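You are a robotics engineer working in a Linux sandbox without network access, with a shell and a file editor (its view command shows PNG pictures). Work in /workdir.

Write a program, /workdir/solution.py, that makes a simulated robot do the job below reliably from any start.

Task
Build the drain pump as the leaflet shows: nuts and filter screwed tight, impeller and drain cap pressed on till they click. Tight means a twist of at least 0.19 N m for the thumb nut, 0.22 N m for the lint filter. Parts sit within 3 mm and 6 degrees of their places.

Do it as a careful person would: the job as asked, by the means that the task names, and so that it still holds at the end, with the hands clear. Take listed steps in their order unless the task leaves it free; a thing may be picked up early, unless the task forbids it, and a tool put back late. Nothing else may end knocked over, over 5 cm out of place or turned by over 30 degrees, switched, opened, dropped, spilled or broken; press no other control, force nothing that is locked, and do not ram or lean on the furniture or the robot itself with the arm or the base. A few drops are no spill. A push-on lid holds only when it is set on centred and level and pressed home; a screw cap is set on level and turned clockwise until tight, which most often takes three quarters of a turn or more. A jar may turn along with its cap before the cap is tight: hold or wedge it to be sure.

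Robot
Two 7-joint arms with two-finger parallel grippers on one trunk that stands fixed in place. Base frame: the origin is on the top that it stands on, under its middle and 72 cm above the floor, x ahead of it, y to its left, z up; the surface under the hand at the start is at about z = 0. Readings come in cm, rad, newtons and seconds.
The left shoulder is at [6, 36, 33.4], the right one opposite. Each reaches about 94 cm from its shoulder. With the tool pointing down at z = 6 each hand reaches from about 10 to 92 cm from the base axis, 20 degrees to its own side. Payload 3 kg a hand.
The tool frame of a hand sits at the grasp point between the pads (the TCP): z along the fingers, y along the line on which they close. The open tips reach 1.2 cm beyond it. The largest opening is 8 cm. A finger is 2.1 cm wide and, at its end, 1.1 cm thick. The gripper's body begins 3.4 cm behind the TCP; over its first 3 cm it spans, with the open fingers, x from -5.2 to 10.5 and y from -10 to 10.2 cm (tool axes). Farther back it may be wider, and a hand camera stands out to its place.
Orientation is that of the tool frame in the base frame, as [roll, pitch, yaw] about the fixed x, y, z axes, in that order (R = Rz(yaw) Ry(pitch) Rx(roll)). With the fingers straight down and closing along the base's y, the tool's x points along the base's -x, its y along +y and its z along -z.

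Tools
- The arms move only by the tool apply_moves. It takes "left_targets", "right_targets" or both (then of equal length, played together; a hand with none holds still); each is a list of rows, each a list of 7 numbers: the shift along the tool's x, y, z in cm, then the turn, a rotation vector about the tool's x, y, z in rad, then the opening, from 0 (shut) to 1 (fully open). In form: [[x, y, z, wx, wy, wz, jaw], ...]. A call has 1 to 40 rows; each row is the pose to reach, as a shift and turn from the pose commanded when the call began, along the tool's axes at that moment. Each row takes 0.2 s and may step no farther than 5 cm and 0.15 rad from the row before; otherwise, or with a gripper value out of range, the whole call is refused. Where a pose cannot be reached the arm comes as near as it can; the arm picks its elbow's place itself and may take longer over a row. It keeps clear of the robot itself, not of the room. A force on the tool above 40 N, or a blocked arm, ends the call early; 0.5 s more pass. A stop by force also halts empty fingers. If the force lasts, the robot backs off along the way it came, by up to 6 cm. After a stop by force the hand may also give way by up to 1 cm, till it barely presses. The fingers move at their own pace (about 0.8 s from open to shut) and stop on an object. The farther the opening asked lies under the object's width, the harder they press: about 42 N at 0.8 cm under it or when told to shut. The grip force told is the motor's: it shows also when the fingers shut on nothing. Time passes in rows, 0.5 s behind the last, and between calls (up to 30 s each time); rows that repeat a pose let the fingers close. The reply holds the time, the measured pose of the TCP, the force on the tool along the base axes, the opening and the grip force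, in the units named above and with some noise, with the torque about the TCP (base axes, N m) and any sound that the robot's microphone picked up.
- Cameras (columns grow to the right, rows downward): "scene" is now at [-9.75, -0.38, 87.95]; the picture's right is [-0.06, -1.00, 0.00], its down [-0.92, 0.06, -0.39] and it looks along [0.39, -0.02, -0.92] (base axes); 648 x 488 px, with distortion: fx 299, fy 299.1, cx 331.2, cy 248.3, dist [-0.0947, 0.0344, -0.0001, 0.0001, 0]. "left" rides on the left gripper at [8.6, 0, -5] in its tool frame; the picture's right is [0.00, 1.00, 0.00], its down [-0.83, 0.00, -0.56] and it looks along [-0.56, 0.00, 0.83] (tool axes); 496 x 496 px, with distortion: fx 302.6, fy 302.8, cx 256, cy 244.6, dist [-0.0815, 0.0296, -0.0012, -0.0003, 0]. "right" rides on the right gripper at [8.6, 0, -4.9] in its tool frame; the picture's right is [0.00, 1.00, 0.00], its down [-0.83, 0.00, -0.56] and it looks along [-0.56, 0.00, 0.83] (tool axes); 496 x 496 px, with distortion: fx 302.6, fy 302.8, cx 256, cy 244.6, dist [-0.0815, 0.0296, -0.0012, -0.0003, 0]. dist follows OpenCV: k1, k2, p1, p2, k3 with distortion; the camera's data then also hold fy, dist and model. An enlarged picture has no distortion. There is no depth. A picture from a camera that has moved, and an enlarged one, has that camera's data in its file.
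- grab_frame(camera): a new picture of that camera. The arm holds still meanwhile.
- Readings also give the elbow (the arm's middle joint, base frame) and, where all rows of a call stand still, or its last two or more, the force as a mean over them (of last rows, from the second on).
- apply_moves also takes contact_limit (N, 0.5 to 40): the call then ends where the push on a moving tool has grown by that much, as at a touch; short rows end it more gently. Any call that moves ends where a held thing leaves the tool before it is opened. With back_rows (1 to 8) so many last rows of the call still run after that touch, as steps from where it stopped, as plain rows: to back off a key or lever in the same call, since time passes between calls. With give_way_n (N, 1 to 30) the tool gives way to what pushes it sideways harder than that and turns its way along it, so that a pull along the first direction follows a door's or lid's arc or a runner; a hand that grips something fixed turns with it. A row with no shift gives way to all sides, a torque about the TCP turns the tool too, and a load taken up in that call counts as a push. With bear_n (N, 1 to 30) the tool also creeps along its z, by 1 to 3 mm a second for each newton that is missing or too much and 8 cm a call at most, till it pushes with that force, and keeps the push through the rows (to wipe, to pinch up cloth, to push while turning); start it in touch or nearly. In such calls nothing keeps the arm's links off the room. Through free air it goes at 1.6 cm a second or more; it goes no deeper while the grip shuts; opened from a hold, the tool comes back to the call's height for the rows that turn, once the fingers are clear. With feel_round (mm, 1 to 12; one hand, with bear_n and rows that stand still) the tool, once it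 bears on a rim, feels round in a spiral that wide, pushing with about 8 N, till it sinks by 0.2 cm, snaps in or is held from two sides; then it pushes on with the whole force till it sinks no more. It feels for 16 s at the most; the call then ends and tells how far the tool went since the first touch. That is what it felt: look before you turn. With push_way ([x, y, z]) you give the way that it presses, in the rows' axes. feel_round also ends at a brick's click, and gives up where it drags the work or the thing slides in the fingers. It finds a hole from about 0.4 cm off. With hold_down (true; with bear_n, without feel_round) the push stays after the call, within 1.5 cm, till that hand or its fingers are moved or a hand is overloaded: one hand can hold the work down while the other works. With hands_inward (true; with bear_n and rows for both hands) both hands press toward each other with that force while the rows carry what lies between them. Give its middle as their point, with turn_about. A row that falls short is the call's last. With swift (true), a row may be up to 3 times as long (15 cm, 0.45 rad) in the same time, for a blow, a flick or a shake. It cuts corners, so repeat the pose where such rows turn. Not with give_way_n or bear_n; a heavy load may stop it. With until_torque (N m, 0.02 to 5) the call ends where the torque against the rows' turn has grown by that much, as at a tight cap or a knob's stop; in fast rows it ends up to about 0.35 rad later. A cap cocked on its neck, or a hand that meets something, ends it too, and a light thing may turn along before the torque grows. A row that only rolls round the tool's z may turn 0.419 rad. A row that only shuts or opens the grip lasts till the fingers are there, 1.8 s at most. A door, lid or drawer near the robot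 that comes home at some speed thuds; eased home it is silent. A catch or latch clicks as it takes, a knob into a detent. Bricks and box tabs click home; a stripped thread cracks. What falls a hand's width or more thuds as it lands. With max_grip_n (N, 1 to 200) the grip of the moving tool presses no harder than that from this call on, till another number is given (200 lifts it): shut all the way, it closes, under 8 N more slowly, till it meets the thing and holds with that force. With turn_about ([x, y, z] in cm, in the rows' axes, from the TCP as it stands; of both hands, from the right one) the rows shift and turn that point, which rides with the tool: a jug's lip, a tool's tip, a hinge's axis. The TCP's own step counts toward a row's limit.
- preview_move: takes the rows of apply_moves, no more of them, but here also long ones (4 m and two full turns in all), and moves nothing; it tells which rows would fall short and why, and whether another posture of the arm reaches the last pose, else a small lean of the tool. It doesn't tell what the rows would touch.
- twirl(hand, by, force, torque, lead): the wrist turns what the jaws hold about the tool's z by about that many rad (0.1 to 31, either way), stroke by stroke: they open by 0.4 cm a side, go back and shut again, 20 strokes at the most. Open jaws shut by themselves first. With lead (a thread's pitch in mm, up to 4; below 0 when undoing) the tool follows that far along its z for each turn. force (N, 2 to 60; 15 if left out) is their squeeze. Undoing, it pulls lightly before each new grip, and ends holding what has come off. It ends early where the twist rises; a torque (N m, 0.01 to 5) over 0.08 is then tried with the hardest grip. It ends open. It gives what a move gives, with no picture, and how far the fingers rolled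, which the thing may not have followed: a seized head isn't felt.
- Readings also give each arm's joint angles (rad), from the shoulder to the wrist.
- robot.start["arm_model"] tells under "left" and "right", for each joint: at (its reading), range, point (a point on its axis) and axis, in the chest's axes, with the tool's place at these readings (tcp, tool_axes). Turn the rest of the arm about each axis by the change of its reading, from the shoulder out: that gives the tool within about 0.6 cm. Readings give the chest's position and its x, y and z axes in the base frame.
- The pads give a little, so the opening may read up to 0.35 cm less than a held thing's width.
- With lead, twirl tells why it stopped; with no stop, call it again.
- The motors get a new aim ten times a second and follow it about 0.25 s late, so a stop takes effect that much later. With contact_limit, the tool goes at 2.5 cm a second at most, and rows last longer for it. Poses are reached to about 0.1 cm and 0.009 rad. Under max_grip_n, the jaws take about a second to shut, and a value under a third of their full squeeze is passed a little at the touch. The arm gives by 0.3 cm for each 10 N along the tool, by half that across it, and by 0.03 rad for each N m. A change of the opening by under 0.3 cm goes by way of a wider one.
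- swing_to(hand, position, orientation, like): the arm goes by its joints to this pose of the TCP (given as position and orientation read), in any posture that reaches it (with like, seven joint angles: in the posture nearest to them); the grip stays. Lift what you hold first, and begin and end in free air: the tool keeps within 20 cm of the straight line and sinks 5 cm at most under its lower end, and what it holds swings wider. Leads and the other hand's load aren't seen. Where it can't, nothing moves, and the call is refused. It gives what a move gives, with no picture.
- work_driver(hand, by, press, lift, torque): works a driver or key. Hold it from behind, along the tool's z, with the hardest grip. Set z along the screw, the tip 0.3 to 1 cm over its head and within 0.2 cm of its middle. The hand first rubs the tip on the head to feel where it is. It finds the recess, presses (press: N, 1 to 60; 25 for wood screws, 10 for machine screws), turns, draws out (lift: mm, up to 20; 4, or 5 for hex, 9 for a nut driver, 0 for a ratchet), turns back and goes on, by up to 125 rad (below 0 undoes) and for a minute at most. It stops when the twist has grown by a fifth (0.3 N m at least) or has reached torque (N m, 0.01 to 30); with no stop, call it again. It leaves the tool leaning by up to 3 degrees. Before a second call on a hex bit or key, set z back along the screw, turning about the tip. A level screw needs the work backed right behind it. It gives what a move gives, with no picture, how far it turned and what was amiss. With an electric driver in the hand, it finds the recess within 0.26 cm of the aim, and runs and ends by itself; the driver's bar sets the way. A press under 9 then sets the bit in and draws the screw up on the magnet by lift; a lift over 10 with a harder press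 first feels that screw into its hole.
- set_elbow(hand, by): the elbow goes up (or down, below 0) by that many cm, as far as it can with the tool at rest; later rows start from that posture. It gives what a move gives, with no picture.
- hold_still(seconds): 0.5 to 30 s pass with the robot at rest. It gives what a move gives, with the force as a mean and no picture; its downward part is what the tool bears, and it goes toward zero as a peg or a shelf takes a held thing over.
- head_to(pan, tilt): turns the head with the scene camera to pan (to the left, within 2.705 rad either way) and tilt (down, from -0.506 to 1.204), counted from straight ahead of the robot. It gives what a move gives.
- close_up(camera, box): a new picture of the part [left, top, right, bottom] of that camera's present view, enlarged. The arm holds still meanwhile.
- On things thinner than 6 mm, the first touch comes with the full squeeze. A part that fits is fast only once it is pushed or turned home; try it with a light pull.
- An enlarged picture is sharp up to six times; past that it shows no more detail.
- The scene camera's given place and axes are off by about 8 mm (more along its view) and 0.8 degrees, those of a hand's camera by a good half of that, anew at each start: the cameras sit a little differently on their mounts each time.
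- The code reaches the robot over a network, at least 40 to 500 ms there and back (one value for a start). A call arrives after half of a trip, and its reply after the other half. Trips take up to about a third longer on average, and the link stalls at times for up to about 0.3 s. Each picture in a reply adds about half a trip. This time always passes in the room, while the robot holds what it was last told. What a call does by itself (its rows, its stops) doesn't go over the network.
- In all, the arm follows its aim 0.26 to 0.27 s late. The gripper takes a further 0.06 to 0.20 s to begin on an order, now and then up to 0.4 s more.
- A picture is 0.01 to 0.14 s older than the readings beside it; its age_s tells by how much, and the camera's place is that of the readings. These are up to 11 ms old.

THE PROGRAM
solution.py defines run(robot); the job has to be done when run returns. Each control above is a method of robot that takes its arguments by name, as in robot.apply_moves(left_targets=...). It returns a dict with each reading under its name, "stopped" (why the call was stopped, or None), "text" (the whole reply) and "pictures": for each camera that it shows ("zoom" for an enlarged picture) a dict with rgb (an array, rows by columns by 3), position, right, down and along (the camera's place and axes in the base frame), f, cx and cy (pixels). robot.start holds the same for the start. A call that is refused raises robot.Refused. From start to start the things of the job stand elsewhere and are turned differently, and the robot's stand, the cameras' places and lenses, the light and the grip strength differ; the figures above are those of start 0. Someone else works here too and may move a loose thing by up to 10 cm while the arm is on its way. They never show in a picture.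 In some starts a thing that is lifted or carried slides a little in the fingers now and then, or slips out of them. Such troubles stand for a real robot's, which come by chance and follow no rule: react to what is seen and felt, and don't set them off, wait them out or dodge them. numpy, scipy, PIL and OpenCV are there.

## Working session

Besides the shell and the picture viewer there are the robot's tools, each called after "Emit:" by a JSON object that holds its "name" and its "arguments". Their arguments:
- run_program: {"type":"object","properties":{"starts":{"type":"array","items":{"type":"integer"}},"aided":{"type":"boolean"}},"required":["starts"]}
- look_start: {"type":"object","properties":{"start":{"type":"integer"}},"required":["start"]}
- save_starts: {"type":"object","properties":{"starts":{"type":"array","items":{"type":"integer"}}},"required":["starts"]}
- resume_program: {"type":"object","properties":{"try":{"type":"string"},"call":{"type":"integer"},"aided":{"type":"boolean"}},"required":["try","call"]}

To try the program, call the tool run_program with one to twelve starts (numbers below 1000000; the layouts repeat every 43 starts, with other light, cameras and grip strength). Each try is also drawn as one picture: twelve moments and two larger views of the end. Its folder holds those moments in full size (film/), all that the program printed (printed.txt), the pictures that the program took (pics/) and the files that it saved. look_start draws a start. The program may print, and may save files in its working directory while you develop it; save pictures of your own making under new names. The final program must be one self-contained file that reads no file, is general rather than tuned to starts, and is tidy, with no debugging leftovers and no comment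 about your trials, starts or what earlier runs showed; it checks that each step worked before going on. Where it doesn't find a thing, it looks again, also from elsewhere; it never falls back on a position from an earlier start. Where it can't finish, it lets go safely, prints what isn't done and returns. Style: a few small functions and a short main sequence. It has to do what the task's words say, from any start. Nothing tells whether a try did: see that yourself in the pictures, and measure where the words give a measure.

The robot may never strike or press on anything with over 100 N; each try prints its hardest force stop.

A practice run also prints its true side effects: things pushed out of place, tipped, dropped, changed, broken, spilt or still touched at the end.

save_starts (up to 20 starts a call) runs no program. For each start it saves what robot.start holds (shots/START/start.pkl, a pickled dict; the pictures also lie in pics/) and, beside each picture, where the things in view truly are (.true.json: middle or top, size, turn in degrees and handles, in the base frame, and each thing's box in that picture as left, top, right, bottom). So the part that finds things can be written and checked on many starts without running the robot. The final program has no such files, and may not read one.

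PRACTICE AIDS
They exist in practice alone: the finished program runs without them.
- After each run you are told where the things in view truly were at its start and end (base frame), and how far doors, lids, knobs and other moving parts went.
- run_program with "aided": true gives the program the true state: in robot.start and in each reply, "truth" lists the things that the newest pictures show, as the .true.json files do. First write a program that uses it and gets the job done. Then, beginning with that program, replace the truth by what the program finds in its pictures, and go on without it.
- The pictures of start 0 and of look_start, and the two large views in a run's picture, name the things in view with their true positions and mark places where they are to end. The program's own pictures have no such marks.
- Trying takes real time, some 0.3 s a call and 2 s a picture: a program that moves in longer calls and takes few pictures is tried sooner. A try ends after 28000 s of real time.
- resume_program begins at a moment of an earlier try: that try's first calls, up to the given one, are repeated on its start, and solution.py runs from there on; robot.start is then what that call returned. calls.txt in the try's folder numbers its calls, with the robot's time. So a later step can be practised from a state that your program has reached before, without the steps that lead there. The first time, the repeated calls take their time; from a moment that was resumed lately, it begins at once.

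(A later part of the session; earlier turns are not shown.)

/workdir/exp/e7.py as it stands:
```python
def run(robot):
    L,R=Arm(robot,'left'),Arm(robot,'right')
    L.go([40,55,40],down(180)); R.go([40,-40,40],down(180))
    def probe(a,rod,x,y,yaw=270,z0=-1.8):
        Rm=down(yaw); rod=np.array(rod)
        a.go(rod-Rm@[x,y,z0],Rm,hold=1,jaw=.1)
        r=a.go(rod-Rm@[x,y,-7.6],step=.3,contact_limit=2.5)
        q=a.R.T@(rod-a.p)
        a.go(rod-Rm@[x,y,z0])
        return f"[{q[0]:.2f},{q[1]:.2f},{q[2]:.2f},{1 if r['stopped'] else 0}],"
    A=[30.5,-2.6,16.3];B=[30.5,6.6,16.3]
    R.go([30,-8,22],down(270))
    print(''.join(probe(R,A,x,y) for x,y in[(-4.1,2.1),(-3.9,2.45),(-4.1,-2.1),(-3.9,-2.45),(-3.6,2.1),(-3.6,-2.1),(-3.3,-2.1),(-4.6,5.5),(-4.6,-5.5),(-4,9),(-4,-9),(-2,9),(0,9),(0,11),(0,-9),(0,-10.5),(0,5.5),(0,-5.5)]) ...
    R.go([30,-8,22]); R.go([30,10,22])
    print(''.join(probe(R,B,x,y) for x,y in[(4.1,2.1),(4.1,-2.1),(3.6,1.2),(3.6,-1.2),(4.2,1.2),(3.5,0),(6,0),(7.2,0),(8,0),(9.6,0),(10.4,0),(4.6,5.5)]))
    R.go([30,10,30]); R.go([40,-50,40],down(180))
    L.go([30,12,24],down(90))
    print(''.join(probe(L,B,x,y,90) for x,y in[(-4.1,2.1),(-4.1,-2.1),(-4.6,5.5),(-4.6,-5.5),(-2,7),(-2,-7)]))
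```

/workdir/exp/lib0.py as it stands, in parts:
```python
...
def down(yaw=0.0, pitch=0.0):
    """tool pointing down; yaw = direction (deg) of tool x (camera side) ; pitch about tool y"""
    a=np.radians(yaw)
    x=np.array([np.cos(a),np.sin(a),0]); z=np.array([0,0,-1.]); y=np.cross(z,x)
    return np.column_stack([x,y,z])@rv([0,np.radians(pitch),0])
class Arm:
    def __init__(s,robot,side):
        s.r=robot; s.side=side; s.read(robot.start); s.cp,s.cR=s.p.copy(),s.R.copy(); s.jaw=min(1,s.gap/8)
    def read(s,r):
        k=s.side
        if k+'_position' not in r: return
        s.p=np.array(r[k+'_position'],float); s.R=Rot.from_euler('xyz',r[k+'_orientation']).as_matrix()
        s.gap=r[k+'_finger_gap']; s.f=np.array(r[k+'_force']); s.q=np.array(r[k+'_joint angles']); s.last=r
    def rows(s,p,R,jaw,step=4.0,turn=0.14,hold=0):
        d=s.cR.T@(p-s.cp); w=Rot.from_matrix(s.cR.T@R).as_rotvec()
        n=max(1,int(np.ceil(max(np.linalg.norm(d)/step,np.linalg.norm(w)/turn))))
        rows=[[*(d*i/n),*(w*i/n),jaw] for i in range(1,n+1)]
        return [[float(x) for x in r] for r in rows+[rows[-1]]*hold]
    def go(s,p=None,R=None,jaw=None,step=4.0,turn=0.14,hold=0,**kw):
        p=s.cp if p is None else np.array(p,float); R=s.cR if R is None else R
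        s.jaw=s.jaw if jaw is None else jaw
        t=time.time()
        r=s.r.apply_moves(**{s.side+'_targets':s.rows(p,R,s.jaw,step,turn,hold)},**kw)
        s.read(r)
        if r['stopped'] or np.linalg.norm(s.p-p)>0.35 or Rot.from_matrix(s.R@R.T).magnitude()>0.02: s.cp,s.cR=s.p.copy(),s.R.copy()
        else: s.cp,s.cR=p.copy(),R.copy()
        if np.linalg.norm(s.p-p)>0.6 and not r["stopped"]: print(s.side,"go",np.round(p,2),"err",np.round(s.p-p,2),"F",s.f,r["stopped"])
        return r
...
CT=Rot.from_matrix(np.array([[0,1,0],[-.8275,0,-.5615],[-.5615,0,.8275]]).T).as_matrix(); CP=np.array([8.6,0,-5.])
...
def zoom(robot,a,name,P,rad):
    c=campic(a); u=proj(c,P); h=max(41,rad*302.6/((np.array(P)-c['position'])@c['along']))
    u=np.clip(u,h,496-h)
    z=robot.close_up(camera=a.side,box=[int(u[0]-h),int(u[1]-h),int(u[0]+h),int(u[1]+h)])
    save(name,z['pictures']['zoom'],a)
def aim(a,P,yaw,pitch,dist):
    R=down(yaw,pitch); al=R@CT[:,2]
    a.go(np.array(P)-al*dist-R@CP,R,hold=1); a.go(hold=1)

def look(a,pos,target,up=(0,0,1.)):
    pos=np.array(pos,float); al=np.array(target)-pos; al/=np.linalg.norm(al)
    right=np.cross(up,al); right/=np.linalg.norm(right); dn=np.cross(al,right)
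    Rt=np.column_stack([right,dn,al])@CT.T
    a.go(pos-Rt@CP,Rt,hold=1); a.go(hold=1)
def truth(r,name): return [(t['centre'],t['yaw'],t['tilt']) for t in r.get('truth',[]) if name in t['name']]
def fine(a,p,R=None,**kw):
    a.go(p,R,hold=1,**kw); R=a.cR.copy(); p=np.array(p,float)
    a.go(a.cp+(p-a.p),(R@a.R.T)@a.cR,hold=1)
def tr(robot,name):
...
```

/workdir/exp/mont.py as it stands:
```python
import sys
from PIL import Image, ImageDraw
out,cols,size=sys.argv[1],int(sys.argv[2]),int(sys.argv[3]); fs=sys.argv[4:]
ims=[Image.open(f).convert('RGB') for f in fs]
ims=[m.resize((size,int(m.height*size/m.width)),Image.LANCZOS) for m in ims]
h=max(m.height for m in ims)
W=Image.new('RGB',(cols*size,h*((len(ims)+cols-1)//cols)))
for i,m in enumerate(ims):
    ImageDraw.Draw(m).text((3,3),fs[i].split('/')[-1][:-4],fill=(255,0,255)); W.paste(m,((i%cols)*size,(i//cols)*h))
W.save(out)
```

Emit:
{"name": "run_program", "arguments": {"starts": [15]}}

```text
start 15: the program crashed; ended at 91 s after 53 calls; force stops 1, the hardest at 40 N; side effects: pump motor tipped; pump motor is still touched; picture: runs/011_start15/film.png
truly, at the start (base frame, cm): magnet rotor middle [43.8, 17.7, 4.5], turned -155.0 degrees; brass bearing middle [43.2, -1.8, 1.8], turned -40.0 degrees; shaft seal middle [26.4, 31.7, 1.5], turned -160.0 degrees; red housing seal middle [33.5, 23.5, 2.0], turned -90.0 degrees; pump housing middle [33.8, -16.3, 5.1], turned -174.0 degrees; green filter seal middle [40.9, 27.0, 2.0], turned -90.0 degrees; thumb nut middle [43.6, -19.2, 2.2], turned 91.0 degrees; thumb nut middle [26.5, -30.2, 1.2], turned 0.0 degrees; impeller middle [43.0, 9.4, 2.0], turned -8.0 degrees; lint filter middle [15.2, -8.5, 3.6], turned 126.0 degrees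; drain cap middle [43.5, -9.3, 2.0], turned -139.0 degrees; pump leaflet middle [57.8, 1.0, 13.3], turned -94.0 degrees; pump motor middle [31.7, 2.0, 8.7], turned -90.0 degrees; blue work board middle [32.5, 2.0, 1.0], turned -90.0 degrees
truly, at the end (base frame, cm): magnet rotor middle [43.8, 17.7, 4.5], turned -155.0 degrees; shaft seal middle [26.4, 31.7, 1.5], turned -161.0 degrees; red housing seal middle [33.5, 23.5, 2.0], turned -90.0 degrees; pump housing middle [33.8, -16.3, 5.1], turned -174.0 degrees; green filter seal middle [40.9, 27.0, 2.0], turned -90.0 degrees; impeller middle [43.0, 9.4, 2.0], turned -8.0 degrees; lint filter middle [10.3, -13.0, 3.6], turned 126.0 degrees; pump motor middle [24.5, 2.0, 10.4], turned -90.0 degrees; blue work board middle [32.5, 2.0, 1.0], turned -90.0 degrees; pump leaflet middle [57.8, 1.0, 13.3], turned -94.0 degrees
Traceback (most recent call last):
  File "solution.py", line 79, in run
    print(''.join(probe(R,A,x,y) for x,y in[(-4.1,2.1),(-3.9,2.45),(-4.1,-2.1),(-3.9,-2.45),(-3.6,2.1),(-3.6,-2.1),(-3.3,-2.1),(-4.6,5.5),(-4.6,-5.5),(-4,9),(-4,-9),(-2,9),(0,9),(0,11),(0,-9),(0,-10.5),(0,5.5),(0,-5.5)]))
          ~~~~~~~^^^^^^^^^^^^^^^^^^^^^^^^^^^^^^^^^^^^^^^^^^^^^^^^^^^^^^^^^^^^^^^^^^^^^^^^^^^^^^^^^^^^^^^^^^^^^^^^^^^^^^^^^^^^^^^^^^^^^^^^^^^^^^^^^^^^^^^^^^^^^^^^^^^^^^^^^^^^^^^^^^^^^^^^^^^^^^^^^^^^^^^^^^^^^^^^^^^^^^^^^^^
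  File "solution.py", line 79, in <genexpr>
    print(''.join(probe(R,A,x,y) for x,y in[(-4.1,2.1),(-3.9,2.45),(-4.1,-2.1),(-3.9,-2.45),(-3.6,2.1),(-3.6,-2.1),(-3.3,-2.1),(-4.6,5.5),(-4.6,-5.5),(-4,9),(-4,-9),(-2,9),(0,9),(0,11),(0,-9),(0,-10.5),(0,5.5),(0,-5.5)]))
                  ~~~~~^^^^^^^^^
  File "solution.py", line 73, in probe
    r=a.go(rod-Rm@[x,y,-7.6],step=.3,contact_limit=2.5)
  File "solution.py", line 27, in go
    r=s.r.apply_moves(**{s.side+'_targets':s.rows(p,R,s.jaw,step,turn,hold)},**kw)
Refused: the rows must be a list of 1 to 40 entries
```

```bash
cd /workdir
python3 - <<'E'
s=open('exp/e7.py').read()
s=s.replace("        a.go(rod-Rm@[x,y,z0],Rm,hold=1,jaw=.1)\n","        a.go(rod-Rm@[x,y,2.5],Rm,jaw=.1); a.go(rod-Rm@[x,y,z0],Rm,hold=1)\n").replace("        a.go(rod-Rm@[x,y,z0])\n","        a.go(rod-Rm@[x,y,2.5])\n")
open('exp/e7.py','w').write(s)
E
cat exp/lib0.py exp/e7.py > solution.py
```

```text
(no output)
```

Emit:
{"name": "run_program", "arguments": {"starts": [15]}}

```text
start 15: the program ran to its end; ended at 264 s after 152 calls; force stops 0; side effects: none; picture: runs/012_start15/film.png
truly, at the start (base frame, cm): magnet rotor middle [43.8, 17.7, 4.5], turned -155.0 degrees; brass bearing middle [43.2, -1.8, 1.8], turned -40.0 degrees; shaft seal middle [26.4, 31.7, 1.5], turned -160.0 degrees; red housing seal middle [33.5, 23.5, 2.0], turned -90.0 degrees; pump housing middle [33.8, -16.3, 5.1], turned -174.0 degrees; green filter seal middle [40.9, 27.0, 2.0], turned -90.0 degrees; thumb nut middle [43.6, -19.2, 2.2], turned 91.0 degrees; thumb nut middle [26.5, -30.2, 1.2], turned 0.0 degrees; impeller middle [43.0, 9.4, 2.0], turned -8.0 degrees; lint filter middle [15.2, -8.5, 3.6], turned 126.0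 degrees; drain cap middle [43.5, -9.3, 2.0], turned -139.0 degrees; pump leaflet middle [57.8, 1.0, 13.3], turned -94.0 degrees; pump motor middle [31.7, 2.0, 8.7], turned -90.0 degrees; blue work board middle [32.5, 2.0, 1.0], turned -90.0 degrees
truly, at the end (base frame, cm): brass bearing middle [43.2, -1.8, 1.8], turned -40.0 degrees; shaft seal middle [26.4, 31.7, 1.5], turned -161.0 degrees; red housing seal middle [33.5, 23.5, 2.0], turned -90.0 degrees; pump housing middle [33.8, -16.3, 5.1], turned -174.0 degrees; green filter seal middle [40.9, 27.0, 2.0], turned -90.0 degrees; thumb nut middle [43.6, -19.2, 2.2], turned 90.0 degrees; thumb nut middle [26.5, -30.2, 1.2], turned 0.0 degrees; impeller middle [43.0, 9.4, 2.0], turned -8.0 degrees; lint filter middle [15.2, -8.5, 3.6], turned 126.0 degrees; drain cap middle [43.5, -9.3, 2.0], turned -139.0 degrees; pump motor middle [31.7, 2.0, 8.7], turned -90.0 degrees; blue work board middle [32.5, 2.0, 1.0], turned -90.0 degrees; pump leaflet middle [57.8, 1.0, 13.3], turned -94.0 degrees
[-4.06,2.08,-5.26,1],[-3.97,2.48,-4.89,1],[-4.08,-2.00,-6.45,1],[-3.89,-2.59,-5.68,1],[-3.61,2.13,-4.79,1],[-3.70,-2.12,-5.82,1],[-3.21,-2.10,-3.40,1],[-4.66,5.47,-4.42,1],[-4.56,-5.46,-5.29,1],[-3.96,9.08,-5.46,1],[-3.85,-8.93,-6.49,1],[-2.00,8.99,-3.37,1],[0.09,9.07,-3.38,1],[-0.02,11.02,-6.08,1],[0.01,-9.04,-3.39,1],[-0.06,-10.57,-6.30,1],[0.05,5.63,-2.29,1],[0.02,-5.70,-3.00,1],
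[4.17,2.06,-5.58,1],[4.07,-2.01,-6.46,1],[3.59,1.21,-5.44,1],[3.64,-1.20,-6.81,1],[4.15,1.17,-6.13,1],[3.50,0.02,-6.15,1],[5.97,-0.05,-7.56,1],[7.32,0.02,-6.34,1],[7.98,0.12,-5.82,1],[9.54,-0.03,-4.89,1],[10.38,-0.02,-5.77,1],[4.60,5.49,-4.61,1],
[-4.18,1.95,-6.65,1],[-4.09,-1.97,-5.35,1],[-4.74,5.35,-5.53,1],[-4.51,-5.44,-4.24,1],[-2.02,6.96,-3.38,1],[-1.87,-6.98,-2.69,1],
```

```bash
cd /workdir
cat > exp/depth.py <<'E'
import numpy as np,sys; sys.path.insert(0,'exp')
from lib0 import *
def sbox(q,c,h):
    d=np.abs(q-c)-h; return np.linalg.norm(np.maximum(d,0),axis=-1)+np.minimum(d.max(-1),0)
def sdf(q):
    qc=(q-CP)@CT
    return np.min([np.linalg.norm(q-[0,5.45,-7.95],axis=-1)-5.65,np.linalg.norm(q-[0,-5.4,-8.25],axis=-1)-5.25,sbox(q,[0,0,-8],[3.15,10.2,4.6]),sbox(q,[-4.1,0,-6.5],[1.1,1.6,2]),sbox(qc,[0,0,-1.25],[1.15,1.15,1.2]),sbox(q,[5.5,0,-8.6],[3,.6,1.2])],0)
rods=np.array([[0,s*4.6,z] for s in(1,-1) for z in np.arange(7.2,16.31,.1)])
print(down(180,30)[:,0],'(pitch>0: camera ...)')
for pitch in range(-60,36,5):
    res=[]
    for yaw in range(90,271,2):
        R=down(yaw,pitch); z=14
        while z>7 and sdf((rods-[0,0,z-.1])@R).min()>.3+.2: z-=.1
        res.append((round(z,1),yaw))
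    res.sort(); print(pitch,res[:6])
E
python3 exp/depth.py
```

```text
[-8.66025404e-01  1.06057524e-16  5.00000000e-01] (pitch>0: camera ...)
-60 [(6.9, 170), (6.9, 172), (6.9, 174), (6.9, 176), (6.9, 178), (6.9, 180)]
-55 [(6.9, 176), (6.9, 178), (6.9, 180), (6.9, 182), (6.9, 184), (11.9, 186)]
-50 [(11.3, 180), (12.0, 182), (12.2, 184), (12.4, 186), (12.6, 178), (12.6, 188)]
-45 [(12.6, 182), (12.6, 184), (12.7, 186), (12.9, 188), (13.1, 180), (13.2, 190)]
-40 [(13.0, 184), (13.1, 186), (13.3, 182), (13.3, 188), (13.5, 190), (13.6, 180)]
-35 [(13.4, 186), (13.5, 184), (13.5, 188), (13.7, 182), (13.7, 190), (13.8, 192)]
-30 [(13.6, 186), (13.7, 188), (13.8, 184), (13.8, 190), (13.9, 182), (13.9, 192)]
-25 [(13.8, 188), (13.9, 186), (13.9, 190), (14, 90), (14, 92), (14, 94)]
-20 [(13.9, 190), (14, 90), (14, 92), (14, 94), (14, 96), (14, 98)]
-15 [(13.3, 90), (13.3, 92), (13.3, 94), (13.3, 266), (13.3, 268), (13.3, 270)]
-10 [(11.4, 90), (11.4, 92), (11.4, 94), (11.4, 266), (11.4, 268), (11.4, 270)]
-5 [(11.7, 244), (11.8, 242), (11.9, 90), (11.9, 92), (11.9, 94), (11.9, 96)]
0 [(11.6, 118), (11.6, 242), (11.9, 120), (11.9, 240), (12.1, 116), (12.1, 122)]
5 [(11.8, 118), (12.4, 242), (12.5, 116), (12.5, 244), (12.6, 114), (12.6, 246)]
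10 [(13.1, 90), (13.1, 92), (13.1, 94), (13.1, 96), (13.1, 98), (13.1, 100)]
15 [(13.4, 90), (13.4, 92), (13.4, 94), (13.4, 96), (13.4, 264), (13.4, 266)]
20 [(13.9, 170), (14, 90), (14, 92), (14, 94), (14, 96), (14, 98)]
25 [(13.8, 172), (13.9, 170), (13.9, 174), (14, 90), (14, 92), (14, 94)]
30 [(13.6, 174), (13.7, 172), (13.8, 170), (13.8, 176), (13.9, 168), (13.9, 178)]
35 [(13.4, 174), (13.5, 172), (13.5, 176), (13.7, 170), (13.7, 178), (13.8, 168)]
```

```bash
cd /workdir
python3 - <<'E'
s=open('exp/lib0.py').read()
a=s.index("        if r['stopped'] or np.linalg"); b=s.index("        if np.linalg.norm(s.p-p)>0.6")
s=s[:a]+"        s.cp,s.cR=s.p.copy(),s.R.copy()\n"+s[b:]
s=s.replace("    a.go(p,R,hold=1,**kw); R=a.cR.copy(); p=np.array(p,float)\n    a.go(a.cp+(p-a.p),(R@a.R.T)@a.cR,hold=1)","    R=a.cR if R is None else R\n    a.go(p,R,hold=2,**kw); a.go(p,R,hold=1)")
s=s.replace("        return [[float(x) for x in r] for r in rows+[rows[-1]]*hold]","        return [[float(x) for x in r] for r in rows+[rows[-1]]*hold][:40]")
open('exp/lib0.py','w').write(s)
E
cat > exp/e8.py <<'E'
def run(robot):
    L,R=Arm(robot,'left'),Arm(robot,'right')
    T={t['name']:np.array(t['centre']) for t in robot.start['truth']}
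    M=np.array([30.5,2,7.5])
    L.go([40,50,40],down(180)); R.go([40,-40,40],down(180))
    for a,yaws in((L,[180,240,110]),(R,[250,180,140])):
        for y in yaws:
            aim(a,M,y,0,26); zoom(robot,a,f'm_{a.side}_{y}',M+[0,0,3],9)
        a.go(a.cp+[0,0,4]); a.go(None,down(180))
        aim(a,M,180,25,24); zoom(robot,a,f'm_{a.side}_top',M+[0,0,3],9)
        a.go(a.cp+[0,0,8])
        if a is L: L.go([40,50,40],down(180))
    def sounds(r): return [l for l in r['text'].split('\n') if not l.startswith(('left','right','chest','head','clock','stopped'))]
    def pick(P,z,w,yaw=180):
        R.go([*R.cp[:2],26]); R.go([*P[:2],26],down(yaw),jaw=min(1,(w+1.6)/8)); fine(R,[*P[:2],z+3],down(yaw))
        R.go([*P[:2],z],down(yaw),step=1,contact_limit=10,hold=1); R.go(jaw=0,hold=3); print('gap',R.gap,R.p)
        r=R.go([*R.cp[:2],26],step=3); print(r['stopped'] or '',end='')
    def show(n,c,rad):
        R.go([35,-3,30],down(270)); R.go([35,-3,30],down(270)); look(L,[35,19,30-c],[35,-3,30-c])
        zoom(robot,R,n+'_own',R.p+R.R@[0,0,c],rad)
        zoom(robot,L,n+'_side',R.p+R.R@[0,0,c],rad)
        R.go([38,-3,33],down(270,-45),hold=2); zoom(robot,L,n+'_under',R.p+R.R@[0,0,c],rad)
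        R.go([35,-3,30],down(270)); L.go([40,50,40],down(180))
    def put(P,z0,z1,w,yaw=270,lim=6):
        R.go([*P[:2],26],down(yaw)); fine(R,[*P[:2],z0],down(yaw))
        r=R.go([*P[:2],z1],down(yaw),step=.4,contact_limit=lim,hold=2); print('put',R.p,R.f,bool(r['stopped']),sounds(r))
    def rel(name,w):
        r=R.go(jaw=(w+.6)/8,hold=3); R.go([*R.cp[:2],23]); R.go([30.5,2,23],down(225),hold=1); zoom(robot,R,'after_'+name,M+[0,0,2],4); print(name,sounds(r),truth(robot.close_up(camera='right',box=[100,100,400,400]),name))
    pick(T['magnet rotor'],7.6,.8); show('rotor',2.9,4.5); put(M,16,11.95,.8); rel('rotor',.8)
    pick(T['brass bearing'],2.9,2.8,230); show('bearing',.8,2); put(M,15,11.95,2.8); rel('bearing',2.8)
    pick(T['shaft seal'],2.3,2.2,300); show('seal',.8,2); put(M,15,11.95,2.2); rel('shaft',2.2)
    pick(T['impeller'],2.4,3.8); show('imp',.4,2.7); put(M,15,11.95,3.8,lim=25); rel('impeller',3.8)
    pick(T['red housing seal'],2.6,5.8); put(M,15,11.95,5.8); rel('red',5.8)
E
cat exp/lib0.py exp/e8.py > solution.py
```

```text
(no output)
```

Emit:
{"name": "run_program", "arguments": {"starts": [58], "aided": true}}

```text
start 58: the program ran to its end; ended at 231 s after 153 calls; force stops 0; side effects: none; picture: runs/013_start58/film.png
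truly, at the start (base frame, cm): magnet rotor middle [43.8, 17.7, 4.5], turned -155.0 degrees; brass bearing middle [43.2, -1.8, 1.8], turned -40.0 degrees; shaft seal middle [26.4, 31.7, 1.5], turned -160.0 degrees; red housing seal middle [33.5, 23.5, 2.0], turned -90.0 degrees; pump housing middle [33.8, -16.3, 5.1], turned -174.0 degrees; green filter seal middle [40.9, 27.0, 2.0], turned -90.0 degrees; thumb nut middle [43.6, -19.2, 2.2], turned 91.0 degrees; thumb nut middle [26.5, -30.2, 1.2], turned 0.0 degrees; impeller middle [43.0, 9.4, 2.0], turned -8.0 degrees; lint filter middle [15.2, -8.5, 3.6], turned 126.0 degrees; drain cap middle [43.5, -9.3, 2.0], turned -139.0 degrees; pump leaflet middle [57.8, 1.0, 13.3], turned -94.0 degrees; pump motor middle [31.7, 2.0, 8.7], turned -90.0 degrees; blue work board middle [32.5, 2.0, 1.0], turned -90.0 degrees
truly, at the end (base frame, cm): magnet rotor middle [30.7, 3.9, 9.5], turned -49.0 degrees; brass bearing middle [43.2, -1.8, 1.8], turned -40.0 degrees; shaft seal middle [23.7, 26.2, 1.5], turned -160.0 degrees; red housing seal middle [30.6, 1.4, 8.9], turned 2.0 degrees; pump housing middle [33.8, -16.3, 5.1], turned -174.0 degrees; green filter seal middle [40.9, 27.0, 2.0], turned -90.0 degrees; thumb nut middle [26.5, -30.2, 1.2], turned 0.0 degrees; impeller middle [30.6, 1.3, 9.6], turned 73.0 degrees; lint filter middle [15.2, -8.5, 3.6], turned 126.0 degrees; drain cap middle [43.5, -9.3, 2.0], turned -139.0 degrees; pump motor middle [31.7, 2.0, 8.7], turned -90.0 degrees; blue work board middle [32.5, 2.0, 1.0], turned -90.0 degrees; pump leaflet middle [58.6, 0.9, 13.3], turned -93.0 degrees
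left go [24.5   2.   24.01] err [-0.2   0.19 -0.54] F [-0.1 -0.1  0.3] None
gap 0.71 [44.1  17.81  7.73]
put [30.5   1.83 13.91] [0.2 0.6 0.9] True []
rotor [] [([30.7, 3.8, 9.6], -51.0, 41)]
gap 0.01 [43.18 -1.71  4.7 ]
put [30.45  2.04 11.94] [ 0.7  0.1 -0.5] False []
bearing [] [([43.2, -1.8, 1.8], -40.0, 0)]
gap 0.03 [26.35 31.69  2.45]
put [30.46  1.88 12.01] [ 0.2  0.  -0.4] False []
shaft [] [([23.7, 26.2, 1.5], -160.0, 0)]
gap 3.63 [43.01  9.23  2.62]
put [30.54  2.06 12.01] [-0.9  0.2 -0.8] False []
impeller [] [([30.5, 1.3, 9.6], 73.0, 49)]
gap 5.65 [33.59 23.65  2.82]
put [30.66  2.02 11.91] [ 0.4 -0.8  1.3] False []
red [] [([30.6, 1.4, 8.9], 2.0, 32)]
```

```bash
cd /workdir; d=runs/013_start58; python3 exp/mont.py pics/m.png 4 372 $d/rotor_own.png $d/rotor_side.png $d/rotor_under.png $d/after_rotor.png $d/imp_own.png $d/imp_side.png $d/imp_under.png $d/after_red.png
```

```text
(no output)
```

View /workdir/pics/m.png

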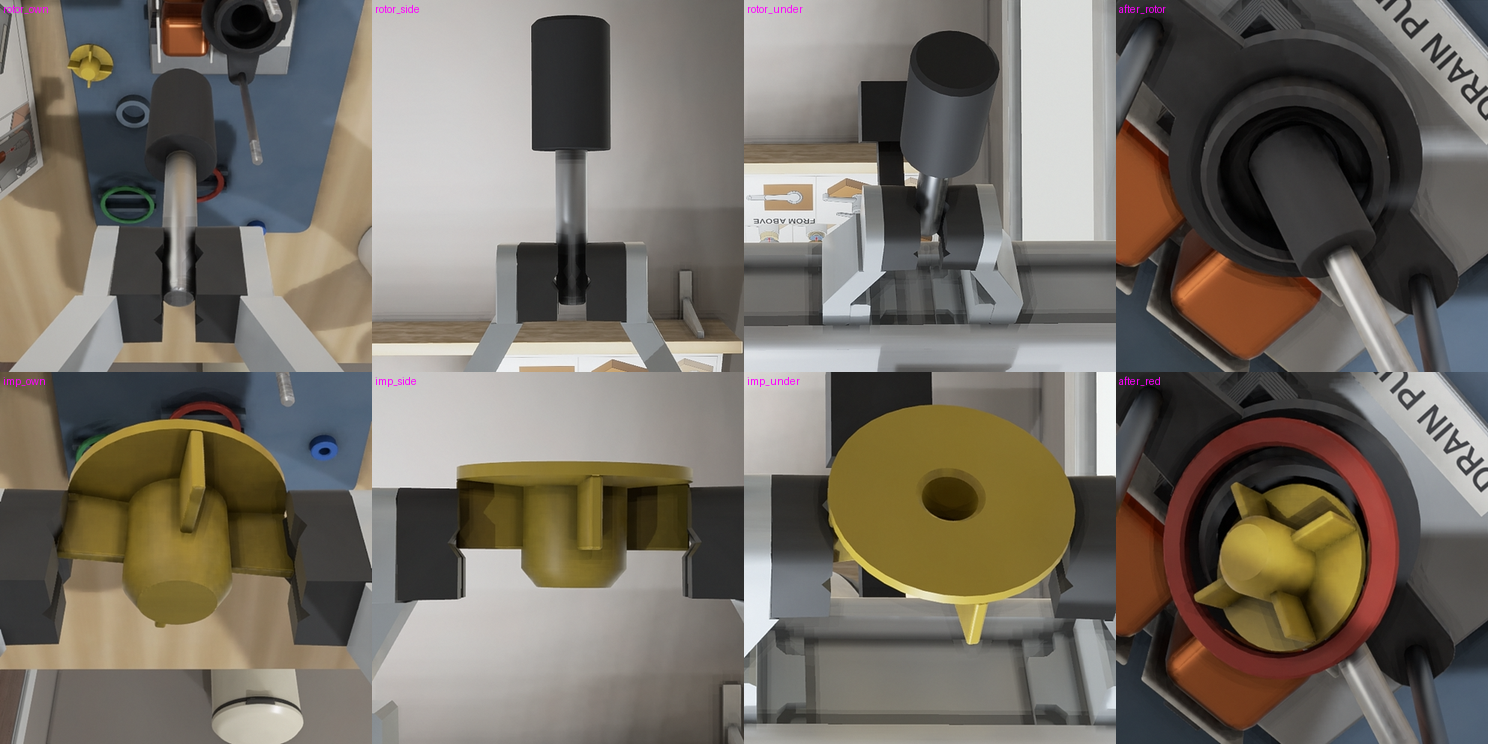

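```bash
cd /workdir
cat > exp/e9.py <<'E'
def run(robot):
    L,R=Arm(robot,'left'),Arm(robot,'right')
    L.go([40,55,40],down(180)); R.go([40,-40,40],down(180))
    Rm=down(270); P=np.array([30.5,2,22.])
    def e(P): return '(%3.0f%4.0f%4.0f|%2.0f)'%(*(100*(R.p-P)),1000*Rot.from_matrix(R.R@Rm.T).magnitude())
    for frm in([40,-20,26],[25,15,26],[30.5,2,30]):
        R.go(frm,Rm); R.go(P,Rm); s='arrive'+e(P)
        for i in range(3): R.read(robot.hold_still(seconds=.5)); s+=e(P)
        R.cp,R.cR=R.p.copy(),R.R.copy()
        s+=' fix'
        for i in range(4): R.go(P,Rm); s+=e(P)
        print(s); s='down'
        for i in range(1,7): Q=P-[0,0,.7*i]; R.go(Q,Rm,step=.35); s+=e(Q)
        print(s); s='side'
        for d in([.1,0,0],[.1,.1,0],[0,.1,0],[0,0,0]):
            R.go(Q+d,Rm); s+=e(Q+d); R.go(Q+d,Rm); s+=e(Q+d)
        print(s)
        R.go(P+[0,0,2],Rm)
    r=R.go(); print(r['text'])
E
cat exp/lib0.py exp/e9.py > solution.py
```

```text
(no output)
```

Emit:
{"name": "run_program", "arguments": {"starts": [58]}}

```text
start 58: the program ran to its end; ended at 76 s after 75 calls; force stops 0; side effects: none; picture: runs/014_start58/film.png
truly, at the start (base frame, cm): magnet rotor middle [43.8, 17.7, 4.5], turned -155.0 degrees; brass bearing middle [43.2, -1.8, 1.8], turned -40.0 degrees; shaft seal middle [26.4, 31.7, 1.5], turned -160.0 degrees; red housing seal middle [33.5, 23.5, 2.0], turned -90.0 degrees; pump housing middle [33.8, -16.3, 5.1], turned -174.0 degrees; green filter seal middle [40.9, 27.0, 2.0], turned -90.0 degrees; thumb nut middle [43.6, -19.2, 2.2], turned 91.0 degrees; thumb nut middle [26.5, -30.2, 1.2], turned 0.0 degrees; impeller middle [43.0, 9.4, 2.0], turned -8.0 degrees; lint filter middle [15.2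, -8.5, 3.6], turned 126.0 degrees; drain cap middle [43.5, -9.3, 2.0], turned -139.0 degrees; pump leaflet middle [57.8, 1.0, 13.3], turned -94.0 degrees; pump motor middle [31.7, 2.0, 8.7], turned -90.0 degrees; blue work board middle [32.5, 2.0, 1.0], turned -90.0 degrees
truly, at the end (base frame, cm): magnet rotor middle [43.8, 17.7, 4.5], turned -155.0 degrees; brass bearing middle [43.2, -1.8, 1.8], turned -40.0 degrees; shaft seal middle [26.4, 31.7, 1.5], turned -160.0 degrees; red housing seal middle [33.5, 23.5, 2.0], turned -90.0 degrees; pump housing middle [33.8, -16.3, 5.1], turned -174.0 degrees; green filter seal middle [40.9, 27.0, 2.0], turned -90.0 degrees; thumb nut middle [26.5, -30.2, 1.2], turned 0.0 degrees; impeller middle [43.0, 9.4, 2.0], turned -8.0 degrees; lint filter middle [15.2, -8.5, 3.6], turned 126.0 degrees; drain cap middle [43.5, -9.3, 2.0], turned -139.0 degrees; pump motor middle [31.7, 2.0, 8.7], turned -90.0 degrees; blue work board middle [32.5, 2.0, 1.0], turned -90.0 degrees; pump leaflet middle [57.8, 1.0, 13.3], turned -94.0 degrees
arrive( 15  28   0| 5)( 14  25  -2| 5)( 14  25  -2| 5)( 14  25  -2| 5) fix(  1  -7   8| 5)(  3  -4   2| 7)(  1  -6   1| 5)( 14  -1   1| 9)
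down( -1   2  -9| 3)( -1   6   9| 5)(  5 -13  -2| 8)(-17  -2  -4| 5)( 10  11  -2| 6)(  1  -2  13| 7)
side( -9   8  -3| 4)(  3  -9  -5| 6)( -8   3   5| 4)(  6  -9   6| 4)(  2   6  -5| 9)(  1   6  -4| 5)(  3 -12  -6| 4)( -3   4   9| 6)
arrive( -6 -26 -19| 9)( -9 -19 -18| 8)( -8 -19 -17| 8)( -9 -19 -17| 8) fix( 15   7   5| 5)(  3  -7   2| 7)( -6   4   3| 5)(  6   5   2| 5)
down(  3   3 -10| 8)( -8   3   0| 7)(  8  -2  -3| 5)( -6   8  10| 6)(  4 -16  -4| 7)(  0   5  -3| 7)
side( -4   7   4| 2)( -5   7   3| 0)(  6  -4  -7| 0)( -5   6   4| 2)(  6 -10   0| 0)(  6 -10   0| 2)( -2   0   2| 7)(  2  12   2| 0)
arrive( 17 -11  16| 2)( 17 -12  11| 0)( 17 -12  11| 0)( 17 -12  11| 0) fix(-10  10  -5| 2)(-17  -1 -11| 2)( -1   4   0| 0)( -2   4   0| 0)
down( -4  -2 -11| 6)( -9   9   0| 8)( -9  -5  10| 6)(  5  -1  -8| 6)( -1  -5   3|10)(  3   9   5| 8)
side(  2  -1  -1| 6)(  4   0  -1| 4)( -8  -2  -2| 4)(  1  -1   9| 5)(  2  -2  -4| 5)(  6 -13 -16| 4)( -6   7   8| 4)(  4   6   1| 7)
clock: 76.2
left_position: [40.06, 54.76, 40.34]
left_orientation: [-3.142, 0.0, -3.141]
left_force: [-0.6, -0.1, 0.4]
left_mean force: [0.11, -0.27, 0.14]
left_moment: [0.01, 0.0, -0.01]
left_finger_gap: 7.99
left_grip_force: 0.0
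left_joint angles: [-0.18, -0.559, -0.271, 2.41, -0.148, 1.276, -0.368]
left_elbow: [-4.45, 36.51, 64.56]
right_position: [30.43, 1.89, 23.85]
right_orientation: [-3.141, 0.004, -1.566]
right_force: [-0.6, 0.2, -0.5]
right_mean force: [0.21, -0.08, -0.44]
right_moment: [0.02, 0.02, 0.0]
right_finger_gap: 7.99
right_grip_force: 0.1
right_joint angles: [0.646, -0.164, 0.353, 2.512, 0.084, 0.784, -0.641]
right_elbow: [6.34, -32.41, 65.85]
right joints allow a turn about the tool's z of: [2.793, -2.967]
chest position: [0.01, 0.02, 33.4]
chest axes: [[1.0, 0.0, 0.0], [0.0, 1.0, 0.0], [0.0, 0.0, 1.0]]
head pan, tilt: [0.154, 1.155]
```

```bash
cd /workdir; cat > exp/e9.py <<'E'
def run(robot):
    L,R=Arm(robot,'left'),Arm(robot,'right')
    L.go([40,55,40],down(180)); R.go([40,-40,40],down(180))
    Rm=down(270); P=np.array([30.5,2,22.])
    def e(P): return '(%d %d %d)'%tuple(np.round(100*(R.p-P)))
    def rel(d,n=1,**k):
        d=Rm.T@np.array(d,float); R.read(robot.apply_moves(right_targets=[[*(d*(i+1)/n).tolist(),0,0,0,1] for i in range(n)],**k))
    R.go(P,Rm); R.go(P,Rm); s='zero'+e(P)
    for i in range(5): rel([0,0,0]); s+=e(P)
    print(s)
    for d in([.03,0,0],[-.03,0,0],[0,.03,0],[0,-.03,0]):
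        s=str(d)
        for i in range(9): rel(d); P=P+d; s+=e(P)
        print(s)
    for d,n in(([0,0,-.3],1),([0,0,.3],1),([0,0,-.6],6)):
        s=str(d)
        for i in range(9): rel(d,n); P=P+d; s+=e(P)
        print(s)
    for k in range(3):
        R.cp,R.cR=R.p.copy(),R.R.copy(); P=np.array([30.5,2,22.]); R.go([35,5*k,25],Rm); R.go(P,Rm); s='half'+e(P)
        for i in range(8): rel((P-R.p)*.5); s+=e(P)
        print(s)
E
cat exp/lib0.py exp/e9.py > solution.py
```

```text
(no output)
```

Emit:
{"name": "run_program", "arguments": {"starts": [58]}}

```text
start 58: the program ran to its end; ended at 97 s after 102 calls; force stops 0; side effects: none; picture: runs/015_start58/film.png
truly, at the start (base frame, cm): magnet rotor middle [43.8, 17.7, 4.5], turned -155.0 degrees; brass bearing middle [43.2, -1.8, 1.8], turned -40.0 degrees; shaft seal middle [26.4, 31.7, 1.5], turned -160.0 degrees; red housing seal middle [33.5, 23.5, 2.0], turned -90.0 degrees; pump housing middle [33.8, -16.3, 5.1], turned -174.0 degrees; green filter seal middle [40.9, 27.0, 2.0], turned -90.0 degrees; thumb nut middle [43.6, -19.2, 2.2], turned 91.0 degrees; thumb nut middle [26.5, -30.2, 1.2], turned 0.0 degrees; impeller middle [43.0, 9.4, 2.0], turned -8.0 degrees; lint filter middle [15.2, -8.5, 3.6], turned 126.0 degrees; drain cap middle [43.5, -9.3, 2.0], turned -139.0 degrees; pump leaflet middle [57.8, 1.0, 13.3], turned -94.0 degrees; pump motor middle [31.7, 2.0, 8.7], turned -90.0 degrees; blue work board middle [32.5, 2.0, 1.0], turned -90.0 degrees
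truly, at the end (base frame, cm): magnet rotor middle [43.8, 17.7, 4.5], turned -155.0 degrees; brass bearing middle [43.2, -1.8, 1.8], turned -40.0 degrees; shaft seal middle [26.4, 31.7, 1.5], turned -160.0 degrees; red housing seal middle [33.5, 23.5, 2.0], turned -90.0 degrees; pump housing middle [33.8, -16.3, 5.1], turned -174.0 degrees; green filter seal middle [40.9, 27.0, 2.0], turned -90.0 degrees; thumb nut middle [26.5, -30.2, 1.2], turned 0.0 degrees; impeller middle [43.0, 9.4, 2.0], turned -8.0 degrees; lint filter middle [15.2, -8.5, 3.6], turned 126.0 degrees; drain cap middle [43.5, -9.3, 2.0], turned -139.0 degrees; pump motor middle [31.7, 2.0, 8.7], turned -90.0 degrees; blue work board middle [32.5, 2.0, 1.0], turned -90.0 degrees; pump leaflet middle [57.8, 1.0, 13.3], turned -94.0 degrees
zero(12 0 10)(12 -1 8)(12 -1 8)(12 -1 8)(12 -1 8)(12 -1 8)
[0.03, 0, 0](21 1 9)(29 2 20)(25 2 20)(20 1 10)(26 3 18)(21 14 19)(20 4 18)(17 4 18)(25 6 16)
[-0.03, 0, 0](27 7 16)(30 7 16)(34 -5 19)(26 6 19)(30 5 18)(33 5 19)(25 5 17)(29 5 17)(31 3 27)
[0, 0.03, 0](23 0 22)(27 7 22)(37 4 22)(23 1 19)(36 -1 20)(35 -3 20)(24 0 21)(26 -3 9)(25 -5 20)
[0, -0.03, 0](22 5 8)(23 5 13)(23 8 13)(38 3 14)(37 6 14)(37 0 15)(36 4 14)(36 7 15)(36 10 15)
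[0, 0, -0.3](37 10 13)(40 11 15)(41 11 14)(38 10 10)(39 14 22)(42 15 15)(29 12 9)(30 13 19)(32 13 20)
[0, 0, 0.3](29 10 14)(32 0 17)(31 3 21)(31 0 23)(31 2 25)(32 4 19)(34 -5 18)(34 -8 12)(32 -4 18)
[0, 0, -0.6](33 11 19)(32 10 11)(32 9 10)(41 8 22)(31 -5 24)(26 12 17)(32 4 16)(33 4 8)(34 4 16)
half(20 -1 -9)(7 -6 -10)(5 -3 3)(7 -5 -9)(-6 5 1)(-6 3 -10)(5 6 -1)(6 -6 0)(6 -5 0)
half(12 -1 -23)(0 -3 -11)(0 -2 0)(0 -2 -1)(-12 4 11)(4 -2 7)(-8 -5 -3)(-7 -4 -3)(-5 -3 7)
half(16 -7 -15)(2 8 -12)(3 7 -12)(6 7 0)(6 7 -1)(6 7 0)(-1 0 8)(-1 0 8)(-2 5 -10)
```

```bash
cd /workdir
cat > exp/e10.py <<'E'
def run(robot):
    L,R=Arm(robot,'left'),Arm(robot,'right')
    M=np.array([30.5,2,7.5])
    L.go([40,50,40],down(180)); R.go([40,-40,40],down(180))
    for a,yaws in((L,[180,240,110]),(R,[250,180,140])):
        for y in yaws:
            aim(a,M,y,0,26); zoom(robot,a,f'm_{a.side}_{y}',M+[0,0,3],9)
        a.go(a.cp+[0,0,4]); a.go(None,down(180))
        aim(a,M,180,25,24); zoom(robot,a,f'm_{a.side}_top',M+[0,0,3],9)
        a.go(a.cp+[0,0,8])
        if a is L: L.go([40,50,40],down(180))
    def pick(name,P,dz,w,yaw=180):
        for k in range(3):
            R.go([*R.cp[:2],28]); R.go([*P[:2],28],down(yaw),jaw=min(1,(w+1.6)/8)); fine(R,[*P[:2],P[2]+dz+4],down(yaw))
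            ts=truth(robot.grab_frame(camera='right'),name)
            Q=np.array(min(ts,key=lambda t:np.linalg.norm(np.array(t[0])-P))[0]) if ts else P
            if np.linalg.norm(Q-P)<.5: break
            P=Q
        R.go([*P[:2],P[2]+dz],down(yaw),step=1,contact_limit=10,hold=1); R.go(jaw=0,hold=3); print(name,'gap',R.gap,R.p)
        at=R.p.copy()
        r=R.go([*R.cp[:2],28],step=3); print(r['stopped'] or '',end='')
        return at,yaw,w
    def show(n,c,rad,yaws=(270,)):
        R.go([35,-3,32],down(270)); R.go([35,-3,32],down(270)); look(L,[35,21,32-c],[35,-3,32-c])
        zoom(robot,R,n+'_own',R.p+R.R@[0,0,c],rad)
        zoom(robot,L,n+'_side',R.p+R.R@[0,0,c],rad)
        R.go([38,-3,35],down(270,-45),hold=2); zoom(robot,L,n+'_under',R.p+R.R@[0,0,c],rad)
        R.go([35,-3,32],down(270)); 
        for y in yaws[1:]:
            R.go([35,-5,32],down(y),hold=2); zoom(robot,L,n+f'_side{y}',R.p+R.R@[0,0,c],rad)
        L.go([40,50,40],down(180))
    def back(at,yaw,w):
        R.go([*at[:2],28],down(yaw)); R.go(at+[0,0,2],down(yaw),hold=1); R.go(at,down(yaw),step=.5,contact_limit=5); R.go(jaw=min(1,(w+1)/8),hold=3)
    h=pick('shaft seal',np.array([26.4,31.7,1.5]),.9,2.2,300); show('seal',.8,1.8); back(*h)
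    h=pick('lint',np.array([15.2,-8.5,3.6]),3.4,1.2,216-90); show('fil',3.3,5,(270,225)); back(*h)
    h=pick('nut',np.array([43.6,-19.2,2.2]),1,2.5,180); show('nut',1,2); back(*h)
    h=pick('housing',np.array([33.8,-16.3,5.1]),3.6,5.8,186); show('hous',3.6,7,(270,225,180,315)); back(*h)
    h=pick('drain cap',np.array([43.5,-9.3,2]),1,1.8,180); show('cap',1,1.8); back(*h)
E
cat exp/lib0.py exp/e10.py > solution.py
```

```text
(no output)
```

Emit:
{"name": "run_program", "arguments": {"starts": [101], "aided": true}}

```text
start 101: the program ran to its end; ended at 272 s after 151 calls; force stops 0; side effects: pump housing is still touched; picture: runs/016_start101/film.png
truly, at the start (base frame, cm): magnet rotor middle [43.8, 17.7, 4.5], turned -155.0 degrees; brass bearing middle [43.2, -1.8, 1.8], turned -40.0 degrees; shaft seal middle [26.4, 31.7, 1.5], turned -160.0 degrees; red housing seal middle [33.5, 23.5, 2.0], turned -90.0 degrees; pump housing middle [33.8, -16.3, 5.1], turned -174.0 degrees; green filter seal middle [40.9, 27.0, 2.0], turned -90.0 degrees; thumb nut middle [43.6, -19.2, 2.2], turned 91.0 degrees; thumb nut middle [26.5, -30.2, 1.2], turned 0.0 degrees; impeller middle [43.0, 9.4, 2.0], turned -8.0 degrees; lint filter middle [15.2, -8.5, 3.6], turned 126.0 degrees; drain cap middle [43.5, -9.3, 2.0], turned -139.0 degrees; pump leaflet middle [57.8, 1.0, 13.3], turned -94.0 degrees; pump motor middle [31.7, 2.0, 8.7], turned -90.0 degrees; blue work board middle [32.5, 2.0, 1.0], turned -90.0 degrees
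truly, at the end (base frame, cm): magnet rotor middle [43.8, 17.7, 4.5], turned -155.0 degrees; brass bearing middle [43.2, -1.8, 1.8], turned -40.0 degrees; shaft seal middle [26.5, 30.4, 1.5], turned -166.0 degrees; red housing seal middle [33.5, 23.5, 2.0], turned -90.0 degrees; pump housing middle [33.9, -16.5, 5.0], turned -174.0 degrees; green filter seal middle [40.9, 27.0, 2.0], turned -90.0 degrees; thumb nut middle [43.7, -19.3, 2.2], turned 90.0 degrees; thumb nut middle [26.5, -30.2, 1.2], turned 0.0 degrees; impeller middle [43.0, 9.4, 2.0], turned -8.0 degrees; lint filter middle [15.2, -8.5, 3.6], turned 126.0 degrees; drain cap middle [43.4, -9.3, 2.0], turned -140.0 degrees; pump motor middle [31.7, 2.0, 8.7], turned -90.0 degrees; blue work board middle [32.5, 2.0, 1.0], turned -90.0 degrees; pump leaflet middle [57.8, 1.0, 13.3], turned -94.0 degrees
right go [26.4 31.7 28. ] err [ 0.25 -0.73 -0.02] F [-0.7  0.  -0.1] None
right go [26.4 31.7  6.4] err [ 0.29 -0.75 21.61] F [0.3 0.2 0.4] None
right go [26.4 31.7  6.4] err [ 0.34 -0.54 18.51] F [-0.8 -0.1  0.1] None
shaft seal gap 2.08 [26.25 31.58  2.31]
right go [26.25 31.58 28.  ] err [-0.01 -0.04 -4.3 ] F [-0.7  0.2  0.1] None
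right go [26.25 31.58 28.  ] err [ 0.37 -1.29  0.35] F [-0.4  0.  -1.2] None
right go [26.25 31.58  4.31] err [ 0.33 -1.25 23.49] F [ 0.6 -0.1  0.4] None
right go [26.25 31.58  2.31] err [ 0.33 -1.25 25.5 ] F [-0.4  1.   0.1] None
right go [15.2 -8.5 28. ] err [11.4  38.84 -0.07] F [ 0.1 -0.8  0.6] None
right go [15.2 -8.5 11. ] err [11.4  38.84 16.93] F [ 0.2 -0.5  0. ] None
right go [15.2 -8.5 11. ] err [11.4  38.84 16.93] F [-1.3  0.5  0. ] None
right go [15.2 -8.5  7. ] err [11.4  38.84 20.93] F [0.8 0.1 0.3] None
lint gap 0.0 [26.6  30.34 27.93]
nut gap 2.39 [ 43.55 -19.28   4.15]
housing gap 5.72 [ 33.84 -16.28   8.69]
drain cap gap 1.62 [43.63 -9.31  3.32]
```

```bash
cd /workdir; d=runs/016_start101; python3 exp/mont.py pics/m.png 4 372 $d/seal_side.png $d/seal_under.png $d/nut_side.png $d/nut_under.png $d/cap_side.png $d/cap_under.png $d/hous_own.png $d/hous_under.png $d/hous_side.png $d/hous_side225.png $d/hous_side180.png $d/hous_side315.png
```

```text
(no output)
```

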